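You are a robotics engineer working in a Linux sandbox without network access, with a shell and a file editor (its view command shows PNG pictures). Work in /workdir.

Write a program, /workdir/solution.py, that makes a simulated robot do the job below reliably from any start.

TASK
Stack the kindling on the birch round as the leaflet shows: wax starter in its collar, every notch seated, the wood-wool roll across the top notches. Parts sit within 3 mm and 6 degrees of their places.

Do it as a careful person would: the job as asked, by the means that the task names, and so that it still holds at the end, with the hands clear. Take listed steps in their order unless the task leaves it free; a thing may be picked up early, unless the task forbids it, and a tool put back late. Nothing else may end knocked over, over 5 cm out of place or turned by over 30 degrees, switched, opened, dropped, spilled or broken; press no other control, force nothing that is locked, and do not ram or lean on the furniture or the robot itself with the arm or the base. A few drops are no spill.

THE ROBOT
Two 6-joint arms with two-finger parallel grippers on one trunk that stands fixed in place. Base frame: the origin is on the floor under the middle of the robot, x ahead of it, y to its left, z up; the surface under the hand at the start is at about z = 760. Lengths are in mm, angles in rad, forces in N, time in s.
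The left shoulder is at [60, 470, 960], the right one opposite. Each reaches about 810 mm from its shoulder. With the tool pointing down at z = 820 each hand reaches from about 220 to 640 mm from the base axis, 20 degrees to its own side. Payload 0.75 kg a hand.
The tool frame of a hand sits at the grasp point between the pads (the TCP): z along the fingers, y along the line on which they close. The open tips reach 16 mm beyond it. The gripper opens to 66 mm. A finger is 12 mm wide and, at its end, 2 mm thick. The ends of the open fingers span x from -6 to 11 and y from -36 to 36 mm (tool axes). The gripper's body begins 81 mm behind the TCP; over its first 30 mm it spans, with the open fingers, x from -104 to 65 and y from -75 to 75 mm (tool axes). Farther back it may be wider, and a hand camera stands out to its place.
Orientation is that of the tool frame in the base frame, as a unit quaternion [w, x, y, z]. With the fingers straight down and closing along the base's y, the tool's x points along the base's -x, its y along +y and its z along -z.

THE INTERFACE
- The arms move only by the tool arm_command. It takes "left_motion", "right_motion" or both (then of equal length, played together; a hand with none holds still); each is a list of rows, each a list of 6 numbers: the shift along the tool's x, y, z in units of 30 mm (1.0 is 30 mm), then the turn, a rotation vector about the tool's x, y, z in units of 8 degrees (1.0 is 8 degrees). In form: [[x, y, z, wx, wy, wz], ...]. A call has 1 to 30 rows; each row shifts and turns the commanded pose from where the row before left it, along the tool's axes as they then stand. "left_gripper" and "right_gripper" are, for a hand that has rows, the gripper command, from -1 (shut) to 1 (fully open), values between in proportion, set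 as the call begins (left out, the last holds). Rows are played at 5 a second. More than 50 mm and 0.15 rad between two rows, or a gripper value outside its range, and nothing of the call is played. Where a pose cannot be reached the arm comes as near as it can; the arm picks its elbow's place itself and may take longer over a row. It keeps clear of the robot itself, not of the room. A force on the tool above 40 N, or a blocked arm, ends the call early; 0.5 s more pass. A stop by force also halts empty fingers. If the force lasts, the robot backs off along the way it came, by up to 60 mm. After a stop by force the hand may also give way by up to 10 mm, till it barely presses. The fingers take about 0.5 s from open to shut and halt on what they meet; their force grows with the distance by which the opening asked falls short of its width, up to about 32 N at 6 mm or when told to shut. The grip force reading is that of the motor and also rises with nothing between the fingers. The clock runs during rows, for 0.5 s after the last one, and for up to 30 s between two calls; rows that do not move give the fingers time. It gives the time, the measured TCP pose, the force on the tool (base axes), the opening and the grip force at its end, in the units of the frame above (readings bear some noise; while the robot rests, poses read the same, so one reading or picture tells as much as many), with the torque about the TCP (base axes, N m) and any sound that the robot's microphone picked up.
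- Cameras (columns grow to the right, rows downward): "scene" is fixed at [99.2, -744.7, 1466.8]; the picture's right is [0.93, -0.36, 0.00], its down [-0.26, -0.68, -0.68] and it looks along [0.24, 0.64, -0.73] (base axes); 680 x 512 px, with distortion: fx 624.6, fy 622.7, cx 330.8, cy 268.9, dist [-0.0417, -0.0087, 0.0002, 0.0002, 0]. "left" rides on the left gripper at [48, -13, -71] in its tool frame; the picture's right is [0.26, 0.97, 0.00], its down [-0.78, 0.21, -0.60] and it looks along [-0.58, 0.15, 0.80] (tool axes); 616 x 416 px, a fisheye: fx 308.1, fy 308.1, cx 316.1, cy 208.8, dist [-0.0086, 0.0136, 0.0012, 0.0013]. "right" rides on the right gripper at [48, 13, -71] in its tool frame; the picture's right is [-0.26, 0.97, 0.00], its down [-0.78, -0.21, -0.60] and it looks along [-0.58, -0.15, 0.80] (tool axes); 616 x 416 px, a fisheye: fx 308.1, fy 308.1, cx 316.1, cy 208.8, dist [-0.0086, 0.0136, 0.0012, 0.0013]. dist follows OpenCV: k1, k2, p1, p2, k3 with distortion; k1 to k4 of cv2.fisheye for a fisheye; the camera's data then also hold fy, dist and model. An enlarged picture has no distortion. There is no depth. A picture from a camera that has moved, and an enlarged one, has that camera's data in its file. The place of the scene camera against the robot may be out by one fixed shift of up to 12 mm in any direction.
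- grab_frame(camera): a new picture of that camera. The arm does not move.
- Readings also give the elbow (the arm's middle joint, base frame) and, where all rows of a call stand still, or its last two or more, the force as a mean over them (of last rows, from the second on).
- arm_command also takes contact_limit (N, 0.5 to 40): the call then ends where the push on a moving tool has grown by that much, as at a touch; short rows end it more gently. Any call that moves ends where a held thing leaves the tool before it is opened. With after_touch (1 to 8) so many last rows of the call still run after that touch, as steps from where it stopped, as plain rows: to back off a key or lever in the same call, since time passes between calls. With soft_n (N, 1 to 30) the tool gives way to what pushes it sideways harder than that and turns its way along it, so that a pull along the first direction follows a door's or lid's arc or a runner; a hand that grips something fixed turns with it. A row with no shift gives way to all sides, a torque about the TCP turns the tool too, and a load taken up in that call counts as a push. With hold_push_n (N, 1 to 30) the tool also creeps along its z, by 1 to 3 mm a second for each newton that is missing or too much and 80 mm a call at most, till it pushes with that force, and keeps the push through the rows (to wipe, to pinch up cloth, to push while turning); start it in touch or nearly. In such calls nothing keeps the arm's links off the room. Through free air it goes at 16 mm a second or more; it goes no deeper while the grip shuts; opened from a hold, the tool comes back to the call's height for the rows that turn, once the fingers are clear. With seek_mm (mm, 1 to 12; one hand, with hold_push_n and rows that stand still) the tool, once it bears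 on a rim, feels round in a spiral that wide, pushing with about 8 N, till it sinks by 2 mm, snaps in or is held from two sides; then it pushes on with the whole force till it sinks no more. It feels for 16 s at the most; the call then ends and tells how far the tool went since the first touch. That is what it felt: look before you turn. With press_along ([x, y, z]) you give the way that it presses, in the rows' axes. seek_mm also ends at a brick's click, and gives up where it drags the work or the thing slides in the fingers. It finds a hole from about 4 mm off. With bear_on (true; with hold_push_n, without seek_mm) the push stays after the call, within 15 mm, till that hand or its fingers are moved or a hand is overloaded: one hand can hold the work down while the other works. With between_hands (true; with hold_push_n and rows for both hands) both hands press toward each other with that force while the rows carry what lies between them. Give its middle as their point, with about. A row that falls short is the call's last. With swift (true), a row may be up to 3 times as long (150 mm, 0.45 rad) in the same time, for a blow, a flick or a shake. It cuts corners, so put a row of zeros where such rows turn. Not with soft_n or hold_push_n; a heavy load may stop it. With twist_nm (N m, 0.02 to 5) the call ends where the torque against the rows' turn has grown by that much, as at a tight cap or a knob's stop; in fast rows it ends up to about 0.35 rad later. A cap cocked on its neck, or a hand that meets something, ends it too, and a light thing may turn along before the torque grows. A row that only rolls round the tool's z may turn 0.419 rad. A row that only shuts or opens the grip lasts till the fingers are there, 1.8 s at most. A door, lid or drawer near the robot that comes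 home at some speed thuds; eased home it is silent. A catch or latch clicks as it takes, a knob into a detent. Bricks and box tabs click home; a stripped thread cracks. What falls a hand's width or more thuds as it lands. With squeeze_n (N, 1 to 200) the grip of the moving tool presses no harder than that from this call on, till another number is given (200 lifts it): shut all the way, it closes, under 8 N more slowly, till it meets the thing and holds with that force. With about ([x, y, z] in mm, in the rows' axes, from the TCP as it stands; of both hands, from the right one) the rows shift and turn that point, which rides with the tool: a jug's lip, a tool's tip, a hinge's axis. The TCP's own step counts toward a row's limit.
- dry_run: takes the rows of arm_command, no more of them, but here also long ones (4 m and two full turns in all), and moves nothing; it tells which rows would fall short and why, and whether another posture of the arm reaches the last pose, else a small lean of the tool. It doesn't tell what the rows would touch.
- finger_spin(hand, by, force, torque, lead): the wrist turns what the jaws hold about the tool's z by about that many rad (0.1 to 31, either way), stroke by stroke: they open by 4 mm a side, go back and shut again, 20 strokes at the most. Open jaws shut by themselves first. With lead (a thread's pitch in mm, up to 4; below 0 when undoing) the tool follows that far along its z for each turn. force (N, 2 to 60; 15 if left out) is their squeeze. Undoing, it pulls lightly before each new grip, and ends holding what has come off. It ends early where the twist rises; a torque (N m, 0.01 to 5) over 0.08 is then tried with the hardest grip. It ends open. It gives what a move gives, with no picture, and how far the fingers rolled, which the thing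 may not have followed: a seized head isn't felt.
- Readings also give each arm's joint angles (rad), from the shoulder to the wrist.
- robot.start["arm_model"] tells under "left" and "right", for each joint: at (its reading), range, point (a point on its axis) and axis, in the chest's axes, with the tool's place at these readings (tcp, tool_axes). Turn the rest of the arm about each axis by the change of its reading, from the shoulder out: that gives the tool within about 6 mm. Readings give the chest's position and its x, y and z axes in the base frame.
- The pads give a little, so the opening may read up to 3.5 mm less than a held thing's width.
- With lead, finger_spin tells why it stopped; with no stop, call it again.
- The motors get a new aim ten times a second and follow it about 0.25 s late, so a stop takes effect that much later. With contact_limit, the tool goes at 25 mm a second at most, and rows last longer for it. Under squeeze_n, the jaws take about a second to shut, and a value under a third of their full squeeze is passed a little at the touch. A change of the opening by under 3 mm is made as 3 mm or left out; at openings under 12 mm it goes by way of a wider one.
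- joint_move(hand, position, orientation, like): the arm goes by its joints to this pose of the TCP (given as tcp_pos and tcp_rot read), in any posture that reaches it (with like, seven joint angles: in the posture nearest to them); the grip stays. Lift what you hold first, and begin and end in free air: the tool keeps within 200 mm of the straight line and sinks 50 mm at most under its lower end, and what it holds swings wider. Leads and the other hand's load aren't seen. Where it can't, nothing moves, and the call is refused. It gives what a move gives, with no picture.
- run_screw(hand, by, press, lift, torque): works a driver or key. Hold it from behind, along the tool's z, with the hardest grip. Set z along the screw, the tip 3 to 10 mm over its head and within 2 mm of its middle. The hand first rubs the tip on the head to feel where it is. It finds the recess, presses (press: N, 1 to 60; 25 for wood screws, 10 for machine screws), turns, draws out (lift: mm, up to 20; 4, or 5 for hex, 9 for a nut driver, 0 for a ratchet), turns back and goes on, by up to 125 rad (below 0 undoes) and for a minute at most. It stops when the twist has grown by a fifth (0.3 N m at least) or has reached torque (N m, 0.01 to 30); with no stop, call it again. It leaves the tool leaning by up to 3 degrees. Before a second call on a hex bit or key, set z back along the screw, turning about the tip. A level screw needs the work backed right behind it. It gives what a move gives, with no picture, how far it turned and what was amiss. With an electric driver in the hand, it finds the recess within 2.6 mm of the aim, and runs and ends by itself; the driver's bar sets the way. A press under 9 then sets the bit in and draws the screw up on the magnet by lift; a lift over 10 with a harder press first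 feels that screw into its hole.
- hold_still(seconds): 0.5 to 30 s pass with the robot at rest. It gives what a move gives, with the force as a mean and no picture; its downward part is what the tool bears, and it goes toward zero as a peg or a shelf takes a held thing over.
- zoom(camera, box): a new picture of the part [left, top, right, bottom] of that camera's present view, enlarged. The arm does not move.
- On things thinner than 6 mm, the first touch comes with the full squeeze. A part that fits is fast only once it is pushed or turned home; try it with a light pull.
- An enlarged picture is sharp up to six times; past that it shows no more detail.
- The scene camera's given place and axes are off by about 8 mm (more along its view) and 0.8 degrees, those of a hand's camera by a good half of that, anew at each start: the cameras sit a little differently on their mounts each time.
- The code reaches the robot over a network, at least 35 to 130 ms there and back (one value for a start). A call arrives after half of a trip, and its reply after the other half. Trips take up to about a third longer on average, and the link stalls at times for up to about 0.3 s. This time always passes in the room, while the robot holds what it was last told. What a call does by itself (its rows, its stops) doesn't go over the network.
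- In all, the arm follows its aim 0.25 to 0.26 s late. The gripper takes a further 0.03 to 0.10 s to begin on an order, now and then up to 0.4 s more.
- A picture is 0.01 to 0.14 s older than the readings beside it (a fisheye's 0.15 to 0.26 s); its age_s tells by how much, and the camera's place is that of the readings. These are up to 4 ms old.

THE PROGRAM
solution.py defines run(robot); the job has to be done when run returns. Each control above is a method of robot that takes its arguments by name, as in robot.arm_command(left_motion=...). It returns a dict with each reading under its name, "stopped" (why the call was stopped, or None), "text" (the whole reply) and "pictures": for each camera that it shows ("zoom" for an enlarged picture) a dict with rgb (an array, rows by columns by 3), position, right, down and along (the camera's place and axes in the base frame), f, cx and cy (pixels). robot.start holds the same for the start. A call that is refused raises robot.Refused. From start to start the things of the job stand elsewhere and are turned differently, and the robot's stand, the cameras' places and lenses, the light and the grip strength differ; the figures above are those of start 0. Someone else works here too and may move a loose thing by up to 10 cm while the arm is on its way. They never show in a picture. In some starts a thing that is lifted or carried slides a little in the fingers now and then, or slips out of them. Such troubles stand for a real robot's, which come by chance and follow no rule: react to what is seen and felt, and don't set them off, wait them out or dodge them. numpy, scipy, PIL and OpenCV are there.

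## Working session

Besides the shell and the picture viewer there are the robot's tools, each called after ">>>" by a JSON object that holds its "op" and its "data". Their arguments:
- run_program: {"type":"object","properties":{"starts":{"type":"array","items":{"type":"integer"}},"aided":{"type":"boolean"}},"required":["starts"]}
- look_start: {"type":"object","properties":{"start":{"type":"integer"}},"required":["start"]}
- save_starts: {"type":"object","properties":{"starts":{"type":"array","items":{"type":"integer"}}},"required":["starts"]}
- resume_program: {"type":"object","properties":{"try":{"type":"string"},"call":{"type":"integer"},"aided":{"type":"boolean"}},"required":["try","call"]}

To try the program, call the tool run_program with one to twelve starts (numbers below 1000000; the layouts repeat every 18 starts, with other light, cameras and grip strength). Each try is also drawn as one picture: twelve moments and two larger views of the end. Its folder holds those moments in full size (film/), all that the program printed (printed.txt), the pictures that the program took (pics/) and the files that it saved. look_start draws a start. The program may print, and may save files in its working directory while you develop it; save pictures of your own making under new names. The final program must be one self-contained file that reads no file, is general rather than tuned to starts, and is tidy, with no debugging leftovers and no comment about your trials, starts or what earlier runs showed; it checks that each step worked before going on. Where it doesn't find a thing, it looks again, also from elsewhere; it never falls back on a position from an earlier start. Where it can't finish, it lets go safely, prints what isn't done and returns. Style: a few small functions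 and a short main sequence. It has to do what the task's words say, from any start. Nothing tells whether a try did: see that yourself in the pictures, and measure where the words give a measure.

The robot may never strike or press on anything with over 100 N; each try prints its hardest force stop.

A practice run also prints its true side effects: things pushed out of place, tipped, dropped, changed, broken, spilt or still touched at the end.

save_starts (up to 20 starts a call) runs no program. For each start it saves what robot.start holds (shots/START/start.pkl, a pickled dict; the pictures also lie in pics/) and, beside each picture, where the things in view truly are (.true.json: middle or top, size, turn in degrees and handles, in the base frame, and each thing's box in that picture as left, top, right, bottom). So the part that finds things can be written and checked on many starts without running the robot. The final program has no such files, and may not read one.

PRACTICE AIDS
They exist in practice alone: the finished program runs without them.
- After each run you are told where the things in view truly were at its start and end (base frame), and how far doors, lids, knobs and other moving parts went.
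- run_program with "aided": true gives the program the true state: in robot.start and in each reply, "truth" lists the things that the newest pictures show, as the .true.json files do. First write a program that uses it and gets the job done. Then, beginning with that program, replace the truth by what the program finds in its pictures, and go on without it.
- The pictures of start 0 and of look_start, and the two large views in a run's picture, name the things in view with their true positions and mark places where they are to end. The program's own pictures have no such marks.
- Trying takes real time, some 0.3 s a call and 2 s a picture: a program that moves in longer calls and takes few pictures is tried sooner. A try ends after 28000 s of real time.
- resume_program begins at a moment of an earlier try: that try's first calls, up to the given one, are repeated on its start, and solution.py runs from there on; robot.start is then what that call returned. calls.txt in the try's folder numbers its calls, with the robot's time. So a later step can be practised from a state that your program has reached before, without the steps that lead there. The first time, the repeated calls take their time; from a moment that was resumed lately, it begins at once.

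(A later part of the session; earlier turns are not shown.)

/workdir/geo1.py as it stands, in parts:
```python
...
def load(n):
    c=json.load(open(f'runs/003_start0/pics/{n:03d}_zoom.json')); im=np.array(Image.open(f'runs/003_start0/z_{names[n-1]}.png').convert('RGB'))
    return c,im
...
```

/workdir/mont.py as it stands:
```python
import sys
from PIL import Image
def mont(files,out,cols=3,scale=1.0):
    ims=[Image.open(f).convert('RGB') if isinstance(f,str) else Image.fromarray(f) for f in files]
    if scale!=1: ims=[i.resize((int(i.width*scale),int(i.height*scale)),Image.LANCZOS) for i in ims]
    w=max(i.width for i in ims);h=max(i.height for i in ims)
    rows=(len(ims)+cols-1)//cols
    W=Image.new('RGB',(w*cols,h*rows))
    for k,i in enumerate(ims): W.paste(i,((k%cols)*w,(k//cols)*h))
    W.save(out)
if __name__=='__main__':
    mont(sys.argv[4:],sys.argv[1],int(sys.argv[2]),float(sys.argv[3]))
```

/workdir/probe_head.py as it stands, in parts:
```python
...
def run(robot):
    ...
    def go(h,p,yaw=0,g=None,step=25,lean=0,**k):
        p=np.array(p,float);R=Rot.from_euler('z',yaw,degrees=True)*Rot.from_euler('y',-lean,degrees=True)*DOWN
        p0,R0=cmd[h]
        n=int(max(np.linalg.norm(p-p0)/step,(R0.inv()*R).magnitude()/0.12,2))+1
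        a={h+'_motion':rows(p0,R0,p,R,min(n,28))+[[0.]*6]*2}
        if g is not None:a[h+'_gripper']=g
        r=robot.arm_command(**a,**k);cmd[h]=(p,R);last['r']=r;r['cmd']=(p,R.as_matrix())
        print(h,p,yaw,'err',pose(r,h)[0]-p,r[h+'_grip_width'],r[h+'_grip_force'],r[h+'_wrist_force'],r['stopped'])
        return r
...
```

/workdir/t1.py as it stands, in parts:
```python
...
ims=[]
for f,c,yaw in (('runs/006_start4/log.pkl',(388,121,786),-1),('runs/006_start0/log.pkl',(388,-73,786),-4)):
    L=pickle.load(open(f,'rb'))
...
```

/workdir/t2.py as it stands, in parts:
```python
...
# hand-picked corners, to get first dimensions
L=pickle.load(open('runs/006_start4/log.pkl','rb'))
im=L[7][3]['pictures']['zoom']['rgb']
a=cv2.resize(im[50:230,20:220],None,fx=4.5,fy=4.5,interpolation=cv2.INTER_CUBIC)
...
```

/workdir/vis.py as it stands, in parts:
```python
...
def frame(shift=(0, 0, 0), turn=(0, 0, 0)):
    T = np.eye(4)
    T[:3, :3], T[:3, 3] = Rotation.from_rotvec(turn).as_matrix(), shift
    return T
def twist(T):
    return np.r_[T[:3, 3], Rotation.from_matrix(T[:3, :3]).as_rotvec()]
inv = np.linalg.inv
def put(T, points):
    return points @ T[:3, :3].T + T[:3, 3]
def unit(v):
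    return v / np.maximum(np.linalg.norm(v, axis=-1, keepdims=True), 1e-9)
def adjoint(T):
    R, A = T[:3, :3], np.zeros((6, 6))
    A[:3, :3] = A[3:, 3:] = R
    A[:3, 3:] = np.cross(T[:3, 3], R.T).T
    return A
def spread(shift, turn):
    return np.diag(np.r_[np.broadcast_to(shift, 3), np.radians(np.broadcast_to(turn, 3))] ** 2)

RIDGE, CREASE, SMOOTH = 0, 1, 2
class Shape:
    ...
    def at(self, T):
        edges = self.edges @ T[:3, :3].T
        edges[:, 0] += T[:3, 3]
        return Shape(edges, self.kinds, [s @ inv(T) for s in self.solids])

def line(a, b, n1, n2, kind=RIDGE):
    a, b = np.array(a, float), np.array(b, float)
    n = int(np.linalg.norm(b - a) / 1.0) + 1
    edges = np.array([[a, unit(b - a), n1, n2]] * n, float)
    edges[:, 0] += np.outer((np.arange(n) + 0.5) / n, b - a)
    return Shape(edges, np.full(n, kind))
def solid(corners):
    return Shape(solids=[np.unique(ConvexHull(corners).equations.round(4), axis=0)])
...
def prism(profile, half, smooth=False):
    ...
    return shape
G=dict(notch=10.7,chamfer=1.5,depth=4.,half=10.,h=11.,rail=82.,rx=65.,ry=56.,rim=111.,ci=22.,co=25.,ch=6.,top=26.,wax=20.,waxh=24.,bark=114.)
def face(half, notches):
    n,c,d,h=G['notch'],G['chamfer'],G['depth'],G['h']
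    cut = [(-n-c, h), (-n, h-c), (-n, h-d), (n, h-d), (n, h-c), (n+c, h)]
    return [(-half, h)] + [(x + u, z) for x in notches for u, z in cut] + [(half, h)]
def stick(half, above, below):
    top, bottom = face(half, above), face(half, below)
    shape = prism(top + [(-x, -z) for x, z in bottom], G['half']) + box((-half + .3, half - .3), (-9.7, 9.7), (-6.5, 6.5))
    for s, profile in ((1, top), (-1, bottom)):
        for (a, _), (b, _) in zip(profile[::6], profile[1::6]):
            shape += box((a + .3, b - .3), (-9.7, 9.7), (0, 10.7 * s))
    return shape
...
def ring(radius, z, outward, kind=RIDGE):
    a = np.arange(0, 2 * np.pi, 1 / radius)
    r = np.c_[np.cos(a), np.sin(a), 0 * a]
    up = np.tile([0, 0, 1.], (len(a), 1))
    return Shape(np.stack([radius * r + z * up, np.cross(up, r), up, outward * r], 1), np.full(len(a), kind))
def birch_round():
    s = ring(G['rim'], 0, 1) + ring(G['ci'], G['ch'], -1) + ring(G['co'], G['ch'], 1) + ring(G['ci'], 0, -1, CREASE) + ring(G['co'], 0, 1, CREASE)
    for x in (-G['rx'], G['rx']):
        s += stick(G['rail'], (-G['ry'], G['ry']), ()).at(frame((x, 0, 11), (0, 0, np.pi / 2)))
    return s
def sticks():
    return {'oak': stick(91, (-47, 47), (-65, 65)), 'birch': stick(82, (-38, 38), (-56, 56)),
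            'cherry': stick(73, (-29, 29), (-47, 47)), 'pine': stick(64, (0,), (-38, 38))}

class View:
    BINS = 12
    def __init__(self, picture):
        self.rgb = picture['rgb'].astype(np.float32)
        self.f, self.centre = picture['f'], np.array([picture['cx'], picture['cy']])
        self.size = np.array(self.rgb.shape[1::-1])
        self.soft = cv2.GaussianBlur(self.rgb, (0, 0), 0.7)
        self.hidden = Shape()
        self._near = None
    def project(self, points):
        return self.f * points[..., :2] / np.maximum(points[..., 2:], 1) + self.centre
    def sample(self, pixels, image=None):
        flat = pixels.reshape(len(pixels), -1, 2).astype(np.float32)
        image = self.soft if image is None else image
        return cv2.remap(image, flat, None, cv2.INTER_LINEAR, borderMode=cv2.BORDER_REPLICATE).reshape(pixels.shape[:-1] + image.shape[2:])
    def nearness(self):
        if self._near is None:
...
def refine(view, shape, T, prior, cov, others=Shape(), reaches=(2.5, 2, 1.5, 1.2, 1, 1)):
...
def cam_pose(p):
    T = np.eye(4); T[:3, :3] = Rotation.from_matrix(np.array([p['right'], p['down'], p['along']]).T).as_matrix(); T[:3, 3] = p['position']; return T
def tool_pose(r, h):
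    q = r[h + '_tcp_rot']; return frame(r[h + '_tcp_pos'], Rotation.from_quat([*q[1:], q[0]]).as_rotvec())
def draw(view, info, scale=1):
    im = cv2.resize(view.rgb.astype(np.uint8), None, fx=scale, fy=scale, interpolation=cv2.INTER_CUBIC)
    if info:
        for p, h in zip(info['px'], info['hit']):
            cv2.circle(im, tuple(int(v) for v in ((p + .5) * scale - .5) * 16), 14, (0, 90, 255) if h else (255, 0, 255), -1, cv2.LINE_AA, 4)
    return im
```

View /workdir/pics/m1.png

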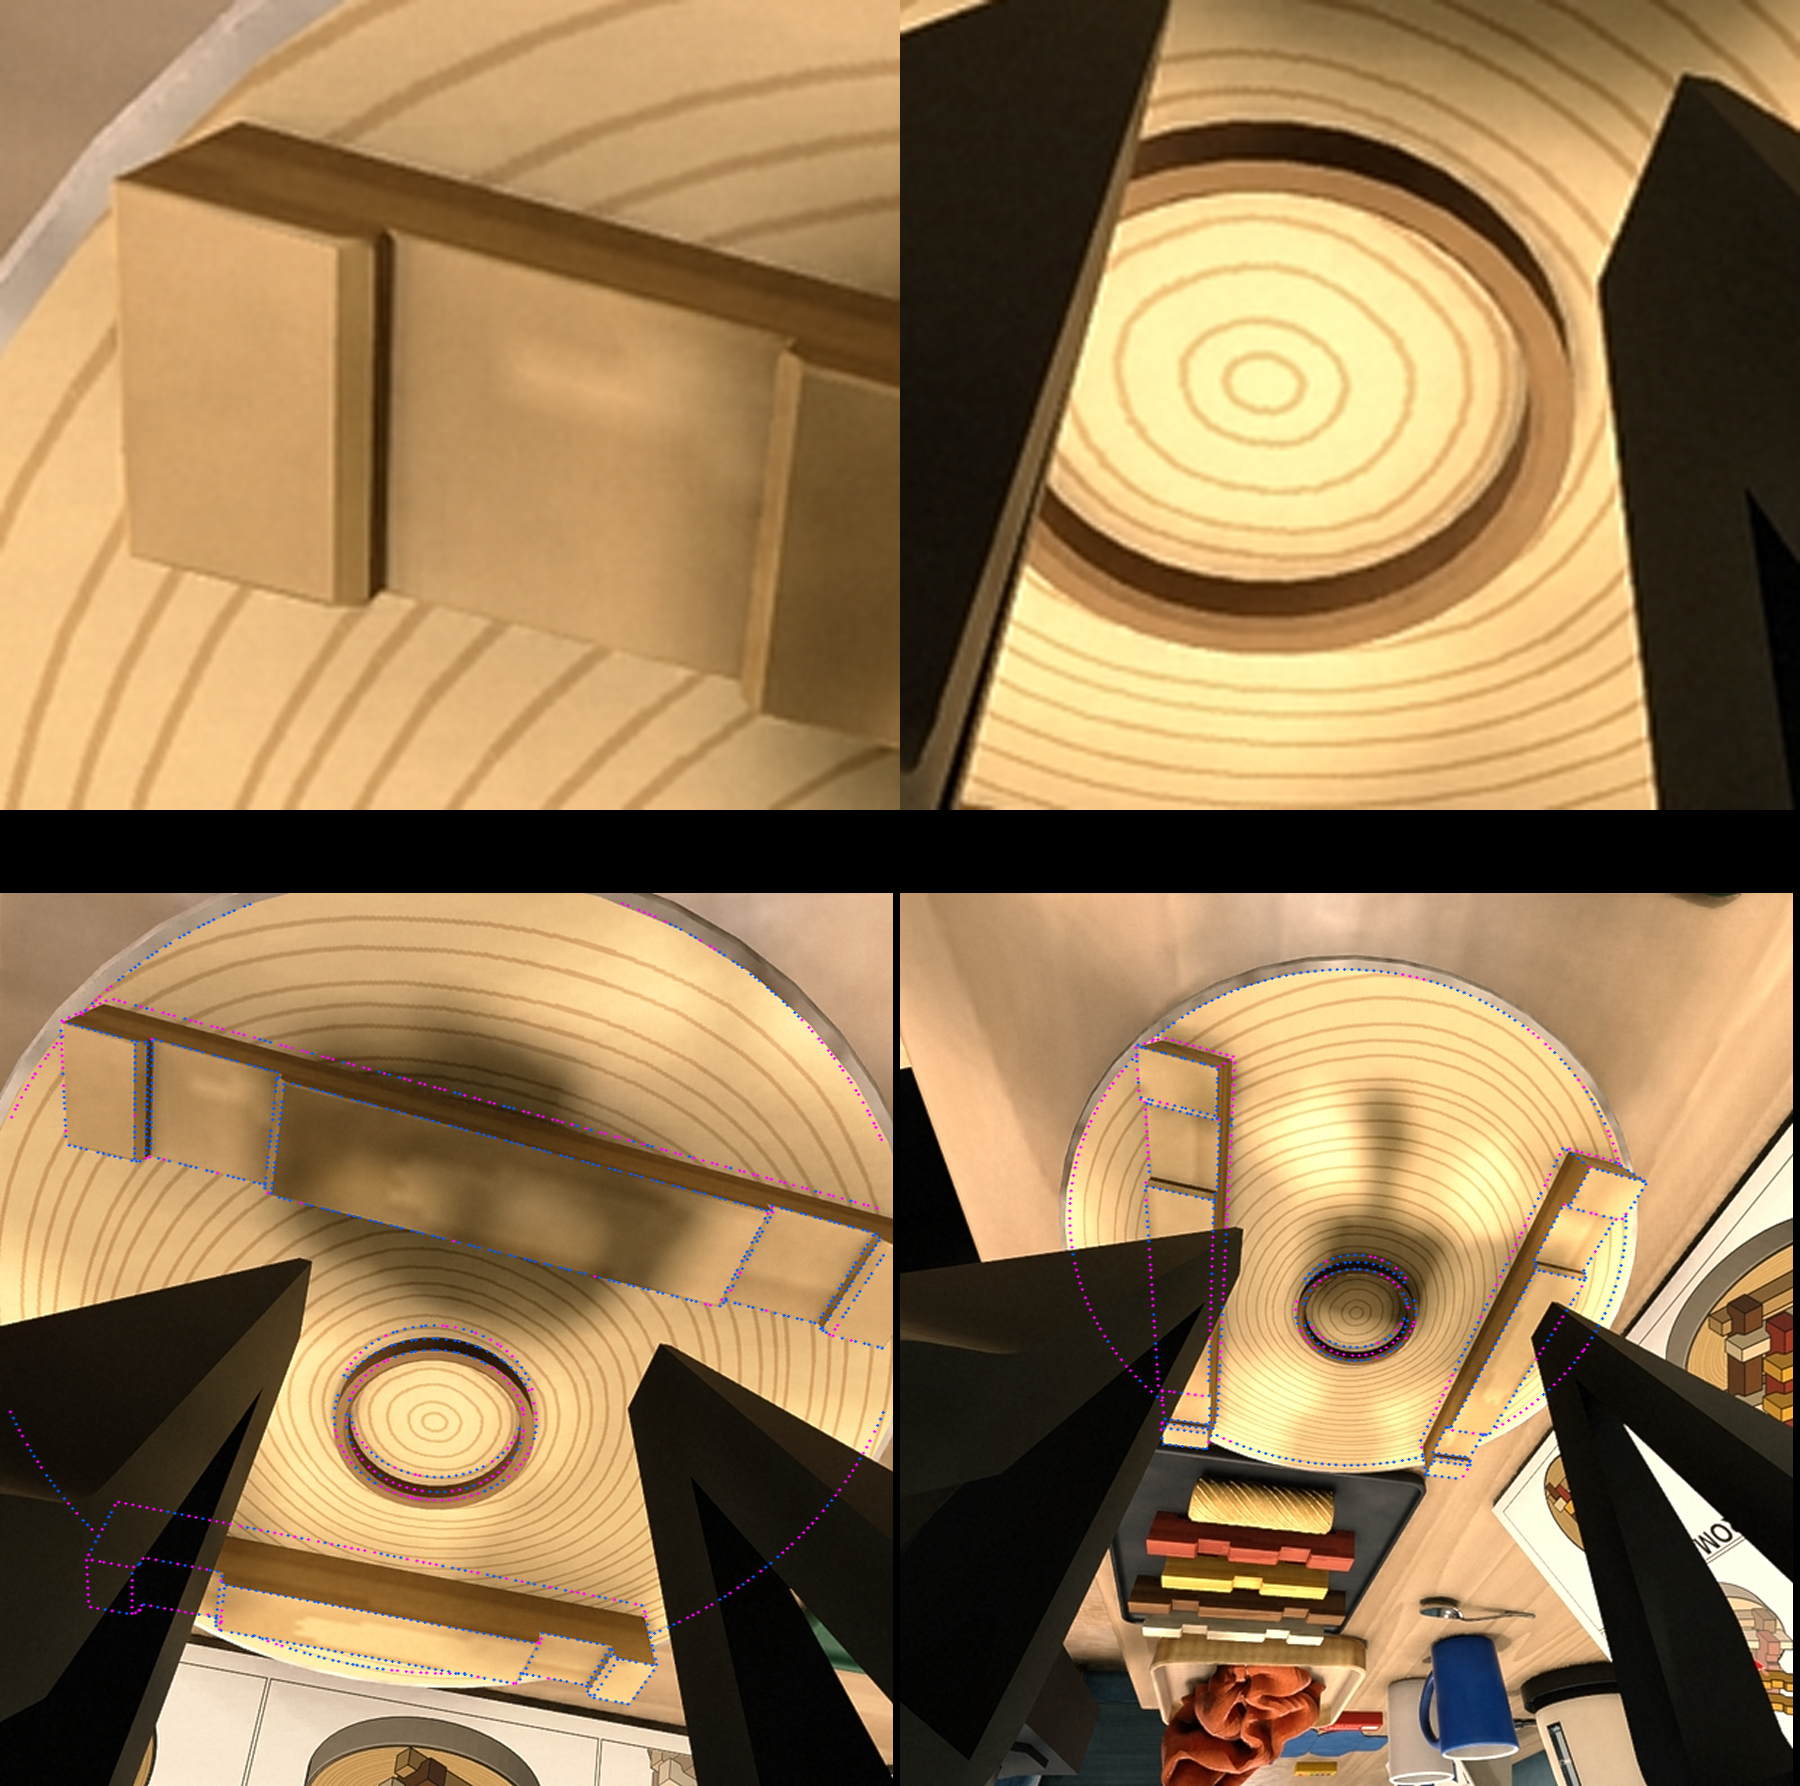

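```bash
cd /workdir; python3 - <<'E'
s=open('vis.py').read()
s=s.replace("int(np.linalg.norm(b - a) / 1.0) + 1","int(np.linalg.norm(b - a) + 0.637) + 1")
s=s.replace("rail=82.","rail=80.,sink=4.").replace("rim=111.","rim=110.").replace("frame((x, 0, 11), (0, 0, np.pi / 2))","frame((x, 0, 11), (0, 0, np.pi / 2))")
s=s.replace("a = np.arange(0, 2 * np.pi, 1 / radius)","a = np.linspace(0, 2 * np.pi, int(radius + .37) * 6, endpoint=False)")
old=s[s.index("def birch_round"):s.index("def sticks")]
new='''def birch_round():
    s = ring(G['rim'], 0, 1) + ring(G['ci'], G['ch'], -1) + ring(G['co'], G['ch'], 1) + ring(G['ci'], 0, -1, CREASE) + ring(G['co'], 0, 1, CREASE)
    h=G['rail'];z=G['sink']-11
    rail = prism(face(h, (-G['ry'], G['ry'])) + [(h, z), (-h, z)], G['half']) + Shape(solids=stick(h, (-G['ry'], G['ry']), ()).solids)
    for x in (-G['rx'], G['rx']):
        s += rail.at(frame((x, 0, 11 - G['sink']), (0, 0, np.pi / 2)))
    return s
G.update(tx=6.,tz=16.,tu=2.,fx=0.3,ox=0.3,ou=0.25,gap=0.)
def fingers(width):
    shape=Shape()
    for s in (-1,1):
        P=lambda x,u,z:np.array([x,s*(width/2+G['gap']+u),z])
        tx,tz,tu=G['tx'],G['tz'],G['tu']
        n=(0,0,-1);m=(0,0,1)
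        pts=[P(tx+45*G['ox'],tu+45*G['ou'],tz-45),P(tx,tu,tz),P(tx,0,tz),P(-tx,0,tz),P(-tx-45*G['fx'],0,tz-45)]
        for a,b in zip(pts,pts[1:]): shape+=line(a,b,n,m)
    return shape
def finger_solids(width):
    shape=Shape()
    for s in (-1,1):
        P=lambda x,u,z:np.array([x,s*(width/2+u),z])
        shape+=solid([P(x,u,17) for x in (-7,7) for u in (-.5,3)]+[P(x,u,-55) for x in (-32,32) for u in (-.5,24)])
        shape+=solid([P(x,u,z) for x in (-30,30) for u in (0,42) for z in (-38,-70)])
    return shape
'''
s=s.replace(old,new)
open('vis.py','w').write(s)
E
cat > cal.py <<'E'
import pickle,vis
from vis import *
from mont import mont
np.set_printoptions(precision=3,suppress=True,linewidth=200)
def calibrate(items,names,rounds=5,reaches=(2,1.5,1)):
    """items: [view, builder, T, cov]"""
    for it in range(rounds):
        H=np.eye(len(names))*0.5;g=np.zeros(len(names));qs=[]
        for item in items:
            v,build,T,cov=item[:4]; S=build()
            T,_,q,info=refine(v,S,T,T,cov,reaches=reaches); item[2]=T; qs.append(q); item[4:]=[info]
            n=np.c_[-info['along'][:,1],info['along'][:,0]]; cols=[]
            p0=v.project(put(T,S.edges[info['idx'],0]))
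            for k in names:
                G[k]+=1e-4; S2=build(); G[k]-=1e-4
                assert len(S2.edges)==len(S.edges),k
                cols.append(((v.project(put(T,S2.edges[info['idx'],0]))-p0)*n).sum(1)/1e-4)
            B=np.array(cols).T;J=info['J'];w=info['w'];r=info['r']
            Hp=inv(J.T@(w[:,None]*J)+inv(cov));X=B.T@(w[:,None]*J)
            H+=B.T@(w[:,None]*B)-X@Hp@X.T; g+=B.T@(w*r)-X@Hp@(J.T@(w*r))
        d=np.linalg.solve(H,g)
        for k,x in zip(names,d):G[k]+=x
        print(' '.join(f'{k}={G[k]:.3f}' for k in names),'q',np.round(np.mean(qs),3),np.round(np.min(qs),3))
E
cat > t3.py <<'E'
from cal import *
from scipy.optimize import least_squares
# finger silhouettes: lines from the dark mask
obs=[]
for f in ('runs/006_start4/log.pkl','runs/006_start0/log.pkl'):
    L=pickle.load(open(f,'rb'))
    for i in (1,4,7):
        tag,h,rd,r=L[i];p=r['pictures']['zoom'];v=View(p)
        m=(v.rgb.max(2)<110).astype('u1'); m=cv2.morphologyEx(m,cv2.MORPH_OPEN,np.ones((3,3)))
        cs=sorted(cv2.findContours(m,cv2.RETR_EXTERNAL,cv2.CHAIN_APPROX_NONE)[0],key=cv2.contourArea)[::-1][:2]
        M=inv(cam_pose(p))@tool_pose(rd,h);w=rd[h+'_grip_width']
        print(h,i,w,v.f,v.centre,'mount',inv(M)[:3,3])
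        for c in cs:
            P=cv2.approxPolyDP(c,1.3,True)[:,0]
            print('  ',P.tolist())
        print('  nominal',v.project(put(M,np.array([[x,s*w/2,16] for s in(-1,1) for x in (6,-6)]))).round().tolist())
E
python3 t3.py
```

```text
left 1 65.9 529.7 [298.3 372.7] mount [ 47.612 -12.877 -71.289]
   [[41, 93], [41, 95], [94, 108], [94, 185], [97, 185], [98, 108], [96, 103], [101, 102], [102, 104], [105, 104], [106, 102], [112, 107], [114, 107], [115, 104], [122, 105], [122, 111], [124, 112], [127, 110], [128, 113], [137, 112], [138, 115], [141, 113], [143, 117], [151, 119], [156, 118], [157, 121], [186, 128], [191, 135], [239, 147], [244, 150], [234, 150], [215, 144], [206, 146], [202, 141], [197, 141], [195, 154], [191, 154], [191, 157], [193, 158], [191, 159], [190, 167], [192, 169], [193, 177], [188, 194], [183, 197], [183, 206], [190, 214], [202, 216], [211, 206], [211, 203], [218, 195], [218, 192], [233, 184], [245, 186], [251, 185], [268, 189], [277, 187], [311, 187], [346, 190], [399, 211], [402, 219], [406, 223], [410, 235], [408, 237], [409, 240], [406, 241], [402, 253], [399, 256], [367, 254], [363, 257], [214, 222], [216, 229], [219, 231], [218, 235], [223, 236], [225, 240], [235, 242], [227, 245], [226, 248], [239, 245], [240, 248], [250, 247], [251, 245], [252, 248], [255, 246], [257, 249], [248, 252], [248, 254], [258, 252], [267, 258], [270, 258], [271, 255], [275, 257], [275, 260], [266, 261], [266, 263], [293, 263], [300, 269], [302, 269], [303, 266], [316, 267], [314, 275], [302, 273], [302, 275], [319, 278], [319, 276], [315, 275], [333, 272], [352, 280], [352, 278], [349, 277], [350, 275], [353, 276], [351, 273], [354, 271], [355, 274], [357, 274], [359, 271], [361, 273], [359, 276], [361, 276], [362, 273], [364, 277], [370, 277], [381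, 283], [379, 279], [373, 276], [376, 274], [378, 277], [389, 278], [390, 276], [396, 279], [397, 276], [409, 272], [410, 269], [438, 274], [443, 264], [446, 244], [450, 245], [451, 236], [456, 235], [459, 230], [463, 228], [463, 225], [460, 224], [461, 221], [457, 219], [455, 208], [470, 208], [491, 213], [490, 210], [480, 207], [487, 206], [488, 202], [489, 204], [495, 204], [498, 210], [502, 210], [503, 208], [504, 211], [506, 211], [507, 208], [510, 208], [511, 211], [529, 213], [530, 217], [538, 216], [548, 218], [549, 222], [552, 222], [555, 226], [589, 235], [596, 234], [602, 240], [609, 239], [610, 241], [615, 242], [615, 231], [613, 229], [431, 180], [429, 176], [431, 175], [435, 177], [435, 175], [428, 170], [427, 163], [430, 162], [430, 160], [427, 158], [427, 147], [425, 142], [385, 131], [378, 131], [367, 135], [355, 133], [355, 135], [358, 136], [350, 139], [338, 137], [322, 128], [329, 128], [329, 126], [308, 121], [298, 111], [293, 110], [291, 101], [305, 101], [305, 99], [290, 97], [290, 92], [283, 88], [279, 82], [250, 81], [250, 83], [254, 84], [250, 89], [249, 94], [242, 96], [242, 98], [249, 99], [243, 101], [239, 107], [235, 108], [233, 111], [219, 114], [211, 120], [189, 116], [68, 83], [63, 83]]
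   [[142, 237], [134, 235], [0, 254], [0, 602], [6, 585], [10, 584], [10, 582], [1, 580], [11, 559], [16, 558], [20, 549], [24, 550], [24, 548], [21, 547], [23, 541], [22, 536], [26, 532], [25, 529], [38, 504], [166, 527], [166, 525], [145, 516], [125, 514], [41, 497], [62, 456], [66, 461], [76, 463], [81, 467], [83, 467], [84, 464], [93, 467], [92, 461], [85, 461], [83, 459], [78, 460], [74, 457], [74, 450], [80, 451], [82, 449], [86, 452], [91, 450], [92, 454], [101, 453], [112, 456], [118, 456], [119, 454], [128, 459], [142, 458], [162, 461], [177, 461], [177, 459], [173, 458], [177, 455], [183, 455], [183, 453], [75, 433], [73, 431], [140, 290], [144, 240]]
  nominal [[122.0, 233.0], [118.0, 293.0], [474.0, 317.0], [447.0, 366.0]]
left 4 42.9 529.7 [298.3 372.7] mount [ 47.183 -12.62  -71.546]
   [[213, 253], [203, 252], [0, 299], [0, 615], [91, 615], [104, 581], [105, 584], [107, 584], [106, 573], [127, 517], [130, 516], [171, 524], [171, 522], [153, 514], [132, 511], [131, 506], [150, 457], [152, 455], [153, 458], [180, 457], [179, 451], [185, 451], [185, 449], [157, 444], [155, 442], [206, 305], [214, 258]]
   [[455, 311], [433, 357], [473, 573], [467, 574], [335, 548], [308, 548], [308, 550], [473, 580], [476, 585], [481, 615], [615, 615], [615, 601], [609, 600], [573, 532], [593, 534], [615, 556], [615, 399], [466, 314]]
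  nominal [[189.0, 246.0], [180.0, 305.0], [418.0, 302.0], [395.0, 353.0]]
left 7 19.8 529.7 [298.3 372.7] mount [ 47.183 -12.763 -71.52 ]
   [[282, 269], [268, 269], [44, 351], [0, 370], [0, 615], [189, 615], [241, 422], [238, 424], [233, 441], [230, 432], [233, 424], [236, 426], [233, 422], [238, 409], [242, 412], [240, 420], [242, 420], [245, 407], [239, 405], [243, 404], [245, 395], [242, 394], [273, 298], [275, 297]]
   [[393, 297], [375, 345], [400, 560], [396, 561], [334, 548], [312, 549], [312, 551], [400, 567], [406, 615], [545, 615], [535, 594], [536, 593], [553, 596], [566, 615], [615, 615], [615, 414], [610, 417], [606, 424], [402, 298]]
  nominal [[254.0, 262.0], [241.0, 319.0], [359.0, 288.0], [340.0, 341.0]]
right 1 66.0 529.7 [298.3 372.7] mount [ 47.083  12.691 -70.843]
   [[0, 290], [0, 463], [29, 437], [31, 441], [30, 447], [9, 484], [3, 491], [0, 489], [0, 615], [75, 615], [92, 536], [98, 531], [121, 526], [129, 527], [136, 524], [139, 521], [143, 510], [144, 498], [141, 492], [136, 489], [131, 478], [122, 468], [121, 463], [111, 455], [111, 446], [132, 351], [133, 339], [112, 299], [105, 300], [34, 336], [2, 290]]
   [[615, 214], [465, 208], [459, 210], [463, 261], [547, 416], [550, 426], [553, 429], [553, 433], [557, 436], [595, 506], [594, 509], [545, 519], [139, 615], [156, 615], [252, 593], [254, 590], [257, 592], [313, 579], [315, 576], [319, 577], [321, 574], [335, 574], [343, 572], [344, 569], [350, 570], [351, 568], [366, 567], [370, 563], [374, 565], [386, 562], [388, 559], [396, 560], [435, 551], [437, 548], [444, 549], [475, 542], [477, 539], [483, 540], [492, 538], [494, 535], [500, 536], [584, 517], [589, 513], [594, 512], [595, 509], [601, 516], [615, 542]]
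  nominal [[120.0, 316.0], [147.0, 366.0], [475.0, 230.0], [479.0, 291.0]]
right 4 43.0 529.7 [298.3 372.7] mount [ 46.958  12.775 -70.972]
   [[393, 226], [400, 277], [399, 278], [398, 274], [383, 273], [381, 277], [362, 279], [351, 283], [350, 281], [343, 282], [342, 280], [339, 280], [333, 283], [333, 285], [337, 286], [337, 290], [325, 301], [316, 316], [336, 299], [340, 303], [343, 303], [365, 293], [376, 291], [397, 293], [399, 291], [397, 286], [405, 288], [416, 309], [469, 434], [467, 436], [459, 437], [458, 439], [445, 439], [445, 441], [450, 441], [449, 445], [451, 447], [472, 445], [474, 447], [504, 515], [508, 530], [512, 534], [546, 615], [615, 615], [615, 247], [404, 224]]
   [[0, 297], [0, 552], [29, 546], [34, 547], [1, 615], [150, 615], [506, 531], [505, 526], [488, 529], [289, 578], [185, 601], [181, 604], [174, 604], [150, 610], [147, 613], [146, 602], [187, 330], [168, 285], [155, 289], [40, 352], [16, 316]]
  nominal [[176.0, 303.0], [199.0, 354.0], [406.0, 247.0], [415.0, 306.0]]
right 7 20.0 529.7 [298.3 372.7] mount [ 47.217  12.976 -70.869]
   [[331, 242], [335, 251], [334, 260], [339, 281], [344, 281], [345, 279], [348, 287], [351, 287], [352, 283], [356, 285], [401, 356], [406, 373], [405, 378], [404, 374], [401, 374], [402, 380], [404, 382], [411, 382], [409, 388], [413, 400], [409, 401], [409, 403], [412, 404], [411, 411], [413, 413], [412, 418], [414, 421], [412, 432], [363, 335], [361, 335], [442, 579], [439, 581], [442, 599], [446, 604], [447, 614], [615, 615], [615, 286], [583, 295], [585, 290], [354, 243], [342, 241]]
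   [[225, 270], [215, 273], [54, 369], [51, 368], [5, 300], [0, 296], [0, 564], [90, 536], [98, 527], [108, 525], [108, 531], [84, 582], [73, 615], [218, 615], [241, 330], [241, 312]]
  nominal [[235.0, 290.0], [254.0, 343.0], [342.0, 264.0], [355.0, 320.0]]
```

```bash
cd /workdir; cat > t3.py <<'E'
from cal import *
from scipy.optimize import least_squares
L=pickle.load(open('runs/006_start4/log.pkl','rb'))
tag,h,rd,r=L[4];p=r['pictures']['zoom'];v=View(p);M=inv(cam_pose(p))@tool_pose(rd,h);w=42.9
def dl(P,a,b):
    a,b=np.array(a,float),np.array(b,float);d=unit(b-a);return (P-a)@[-d[1],d[0]]
def res(x):
    T=M@frame(x[:3]);tx,tu,fx,ox,ou=x[3:];pr=lambda x_,s,u,z:v.project(put(T,np.array([[x_,s*(w/2+u),z]])))[0]
    return np.r_[pr(tx,-1,0,16)-(214,257),pr(-tx,-1,0,16)-(206,305),pr(tx,1,0,16)-(455,311),pr(-tx,1,0,16)-(433,357),pr(tx,-1,tu,16)-(203,252),pr(tx,1,tu,16)-(466,314),
      dl(pr(tx+30*ox,-1,tu+30*ou,-14),(203,252),(0,299)),dl(pr(tx+30*ox,1,tu+30*ou,-14),(466,314),(615,399)),dl(pr(-tx-30*fx,-1,0,-14),(206,305),(91,615)),dl(pr(-tx-30*fx,1,0,-14),(433,357),(481,615))]
o=least_squares(res,[0,0,0,5,2,.3,.3,.25]);print(o.x,o.fun.round(1))
G.update(zip(['tx','tu','fx','ox','ou'],o.x[3:]))
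items=[]
for f,idx in (('runs/006_start4/log.pkl',(0,1,3,4,68,70,103,107)),('runs/006_start0/log.pkl',(0,1,3,4,68,70,87)),('runs/005_start13/log.pkl',(2,4))):
    L=pickle.load(open(f,'rb'))
    for i in idx:
        tag,h,rd,r=L[i];p=r['pictures']['zoom'];v=View(p);M=inv(cam_pose(p))@tool_pose(rd,h);w=rd[h+'_grip_width']
        b=lambda w=w:fingers(w)
        A=adjoint(frame((48,0,-71)));cov=A@spread(4,.6)@A.T
        T,c,q,info=fit(v,b(),M,cov);items.append([v,b,T,cov]);print(f[5:16],i,h,w,round(q,2),inv(T)[:3,3],np.degrees(twist(inv(M)@T)[3:]))
calibrate(items,['tx','tu','fx','ox','ou','gap'])
for it in items: print(inv(it[2])[:3,3],Rotation.from_matrix(inv(it[2])[:3,:3]).as_euler('xyz',degrees=True))
mont([draw(items[i][0],items[i][4]) for i in (0,3,6)],'pics/m1.png',3)
E
python3 t3.py
```

```text
[ 4.138  4.295 -7.077  4.841  1.625  0.148  0.258  0.315] [-3.1 -3.4 -4.2 -0.7 -0.4  1.6 -0.7 -0.4 -2.1 -0.9 -2.9  0.6 -0.   0.  -8.8 -2.5]
006_start4/ 0 left 65.9 0.78 [ 45.288 -14.619 -67.485] [-1.122  0.539 -1.061]
006_start4/ 1 left 65.9 0.94 [ 45.792 -12.65  -67.253] [-2.288  0.893 -1.592]
006_start4/ 3 left 42.9 0.85 [ 44.172 -15.612 -66.801] [-0.945  0.176 -0.599]
006_start4/ 4 left 42.9 0.81 [ 44.263 -15.199 -67.048] [-1.137  0.132 -0.828]
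006_start4/ 68 left 65.9 0.77 [ 45.377 -14.485 -67.624] [-1.088  0.6   -1.073]
006_start4/ 70 left 65.9 0.77 [ 45.364 -14.504 -67.581] [-0.982  0.638 -1.199]
006_start4/ 103 right 65.9 0.92 [ 42.285   8.542 -66.771] [1.4   0.703 0.18 ]
006_start4/ 107 right 65.9 0.89 [ 42.241   8.75  -66.88 ] [1.313 0.695 0.059]
006_start0/ 0 right 66.0 0.84 [ 44.8    11.196 -75.279] [1.412 0.629 0.374]
006_start0/ 1 right 66.0 0.94 [ 44.981   9.941 -75.506] [2.119 0.671 0.657]
006_start0/ 3 right 43.0 0.9 [ 43.762  13.257 -74.874] [ 0.764  0.342 -0.387]
006_start0/ 4 right 43.0 0.83 [ 43.791  12.935 -75.095] [ 0.897  0.279 -0.248]
006_start0/ 68 right 66.0 0.85 [ 44.85   11.425 -75.534] [1.311 0.749 0.325]
006_start0/ 70 right 66.0 0.82 [ 44.822  11.438 -75.441] [1.272 0.722 0.417]
006_start0/ 87 left 66.0 0.89 [ 45.791  -9.779 -68.247] [-1.063  0.985 -0.789]
005_start13 2 left 65.9 0.93 [ 44.926  -8.606 -67.168] [-1.305  0.802 -1.161]
005_start13 4 left 65.9 0.93 [ 44.867  -9.069 -67.157] [-0.984  0.837 -0.996]
tx=4.969 tu=1.592 fx=0.148 ox=0.262 ou=0.301 gap=0.197 q 0.92 0.845
tx=5.093 tu=1.591 fx=0.148 ox=0.264 ou=0.294 gap=0.557 q 0.94 0.832
tx=5.179 tu=1.581 fx=0.148 ox=0.266 ou=0.287 gap=0.926 q 0.954 0.811
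tx=5.242 tu=1.576 fx=0.148 ox=0.268 ou=0.282 gap=1.258 q 0.949 0.753
tx=5.289 tu=1.581 fx=0.148 ox=0.269 ou=0.279 gap=1.532 q 0.949 0.76
[ 47.256 -12.657 -69.971] [-36.801  -2.495  76.935]
[ 47.424 -12.876 -69.79 ] [-36.957  -2.524  76.79 ]
[ 46.205 -15.157 -70.283] [-36.366  -1.379  76.09 ]
[ 46.218 -15.404 -71.2  ] [-36.164  -1.285  76.098]
[ 47.299 -12.733 -70.058] [-36.805  -2.47   76.899]
[ 47.329 -12.714 -70.06 ] [-36.829  -2.481  76.917]
[ 44.034   8.049 -69.134] [-37.021   2.117 104.435]
[ 43.954   8.136 -69.164] [-36.958   2.085 104.477]
[ 46.738   9.903 -78.142] [-36.892   2.541 104.024]
[ 46.537   9.964 -78.432] [-36.709   2.489 104.09 ]
[ 45.656  13.053 -77.928] [-36.721   1.018 104.982]
[ 46.041  13.766 -80.09 ] [-36.517   0.955 105.162]
[ 46.769   9.959 -78.333] [-36.862   2.525 104.041]
[ 46.775   9.968 -78.334] [-36.872   2.512 104.038]
[ 47.575  -8.88  -70.73 ] [-37.28   -2.036  76.324]
[ 46.713  -8.508 -69.483] [-37.211  -1.831  76.346]
[ 46.608  -8.464 -69.537] [-37.133  -1.783  76.394]
```

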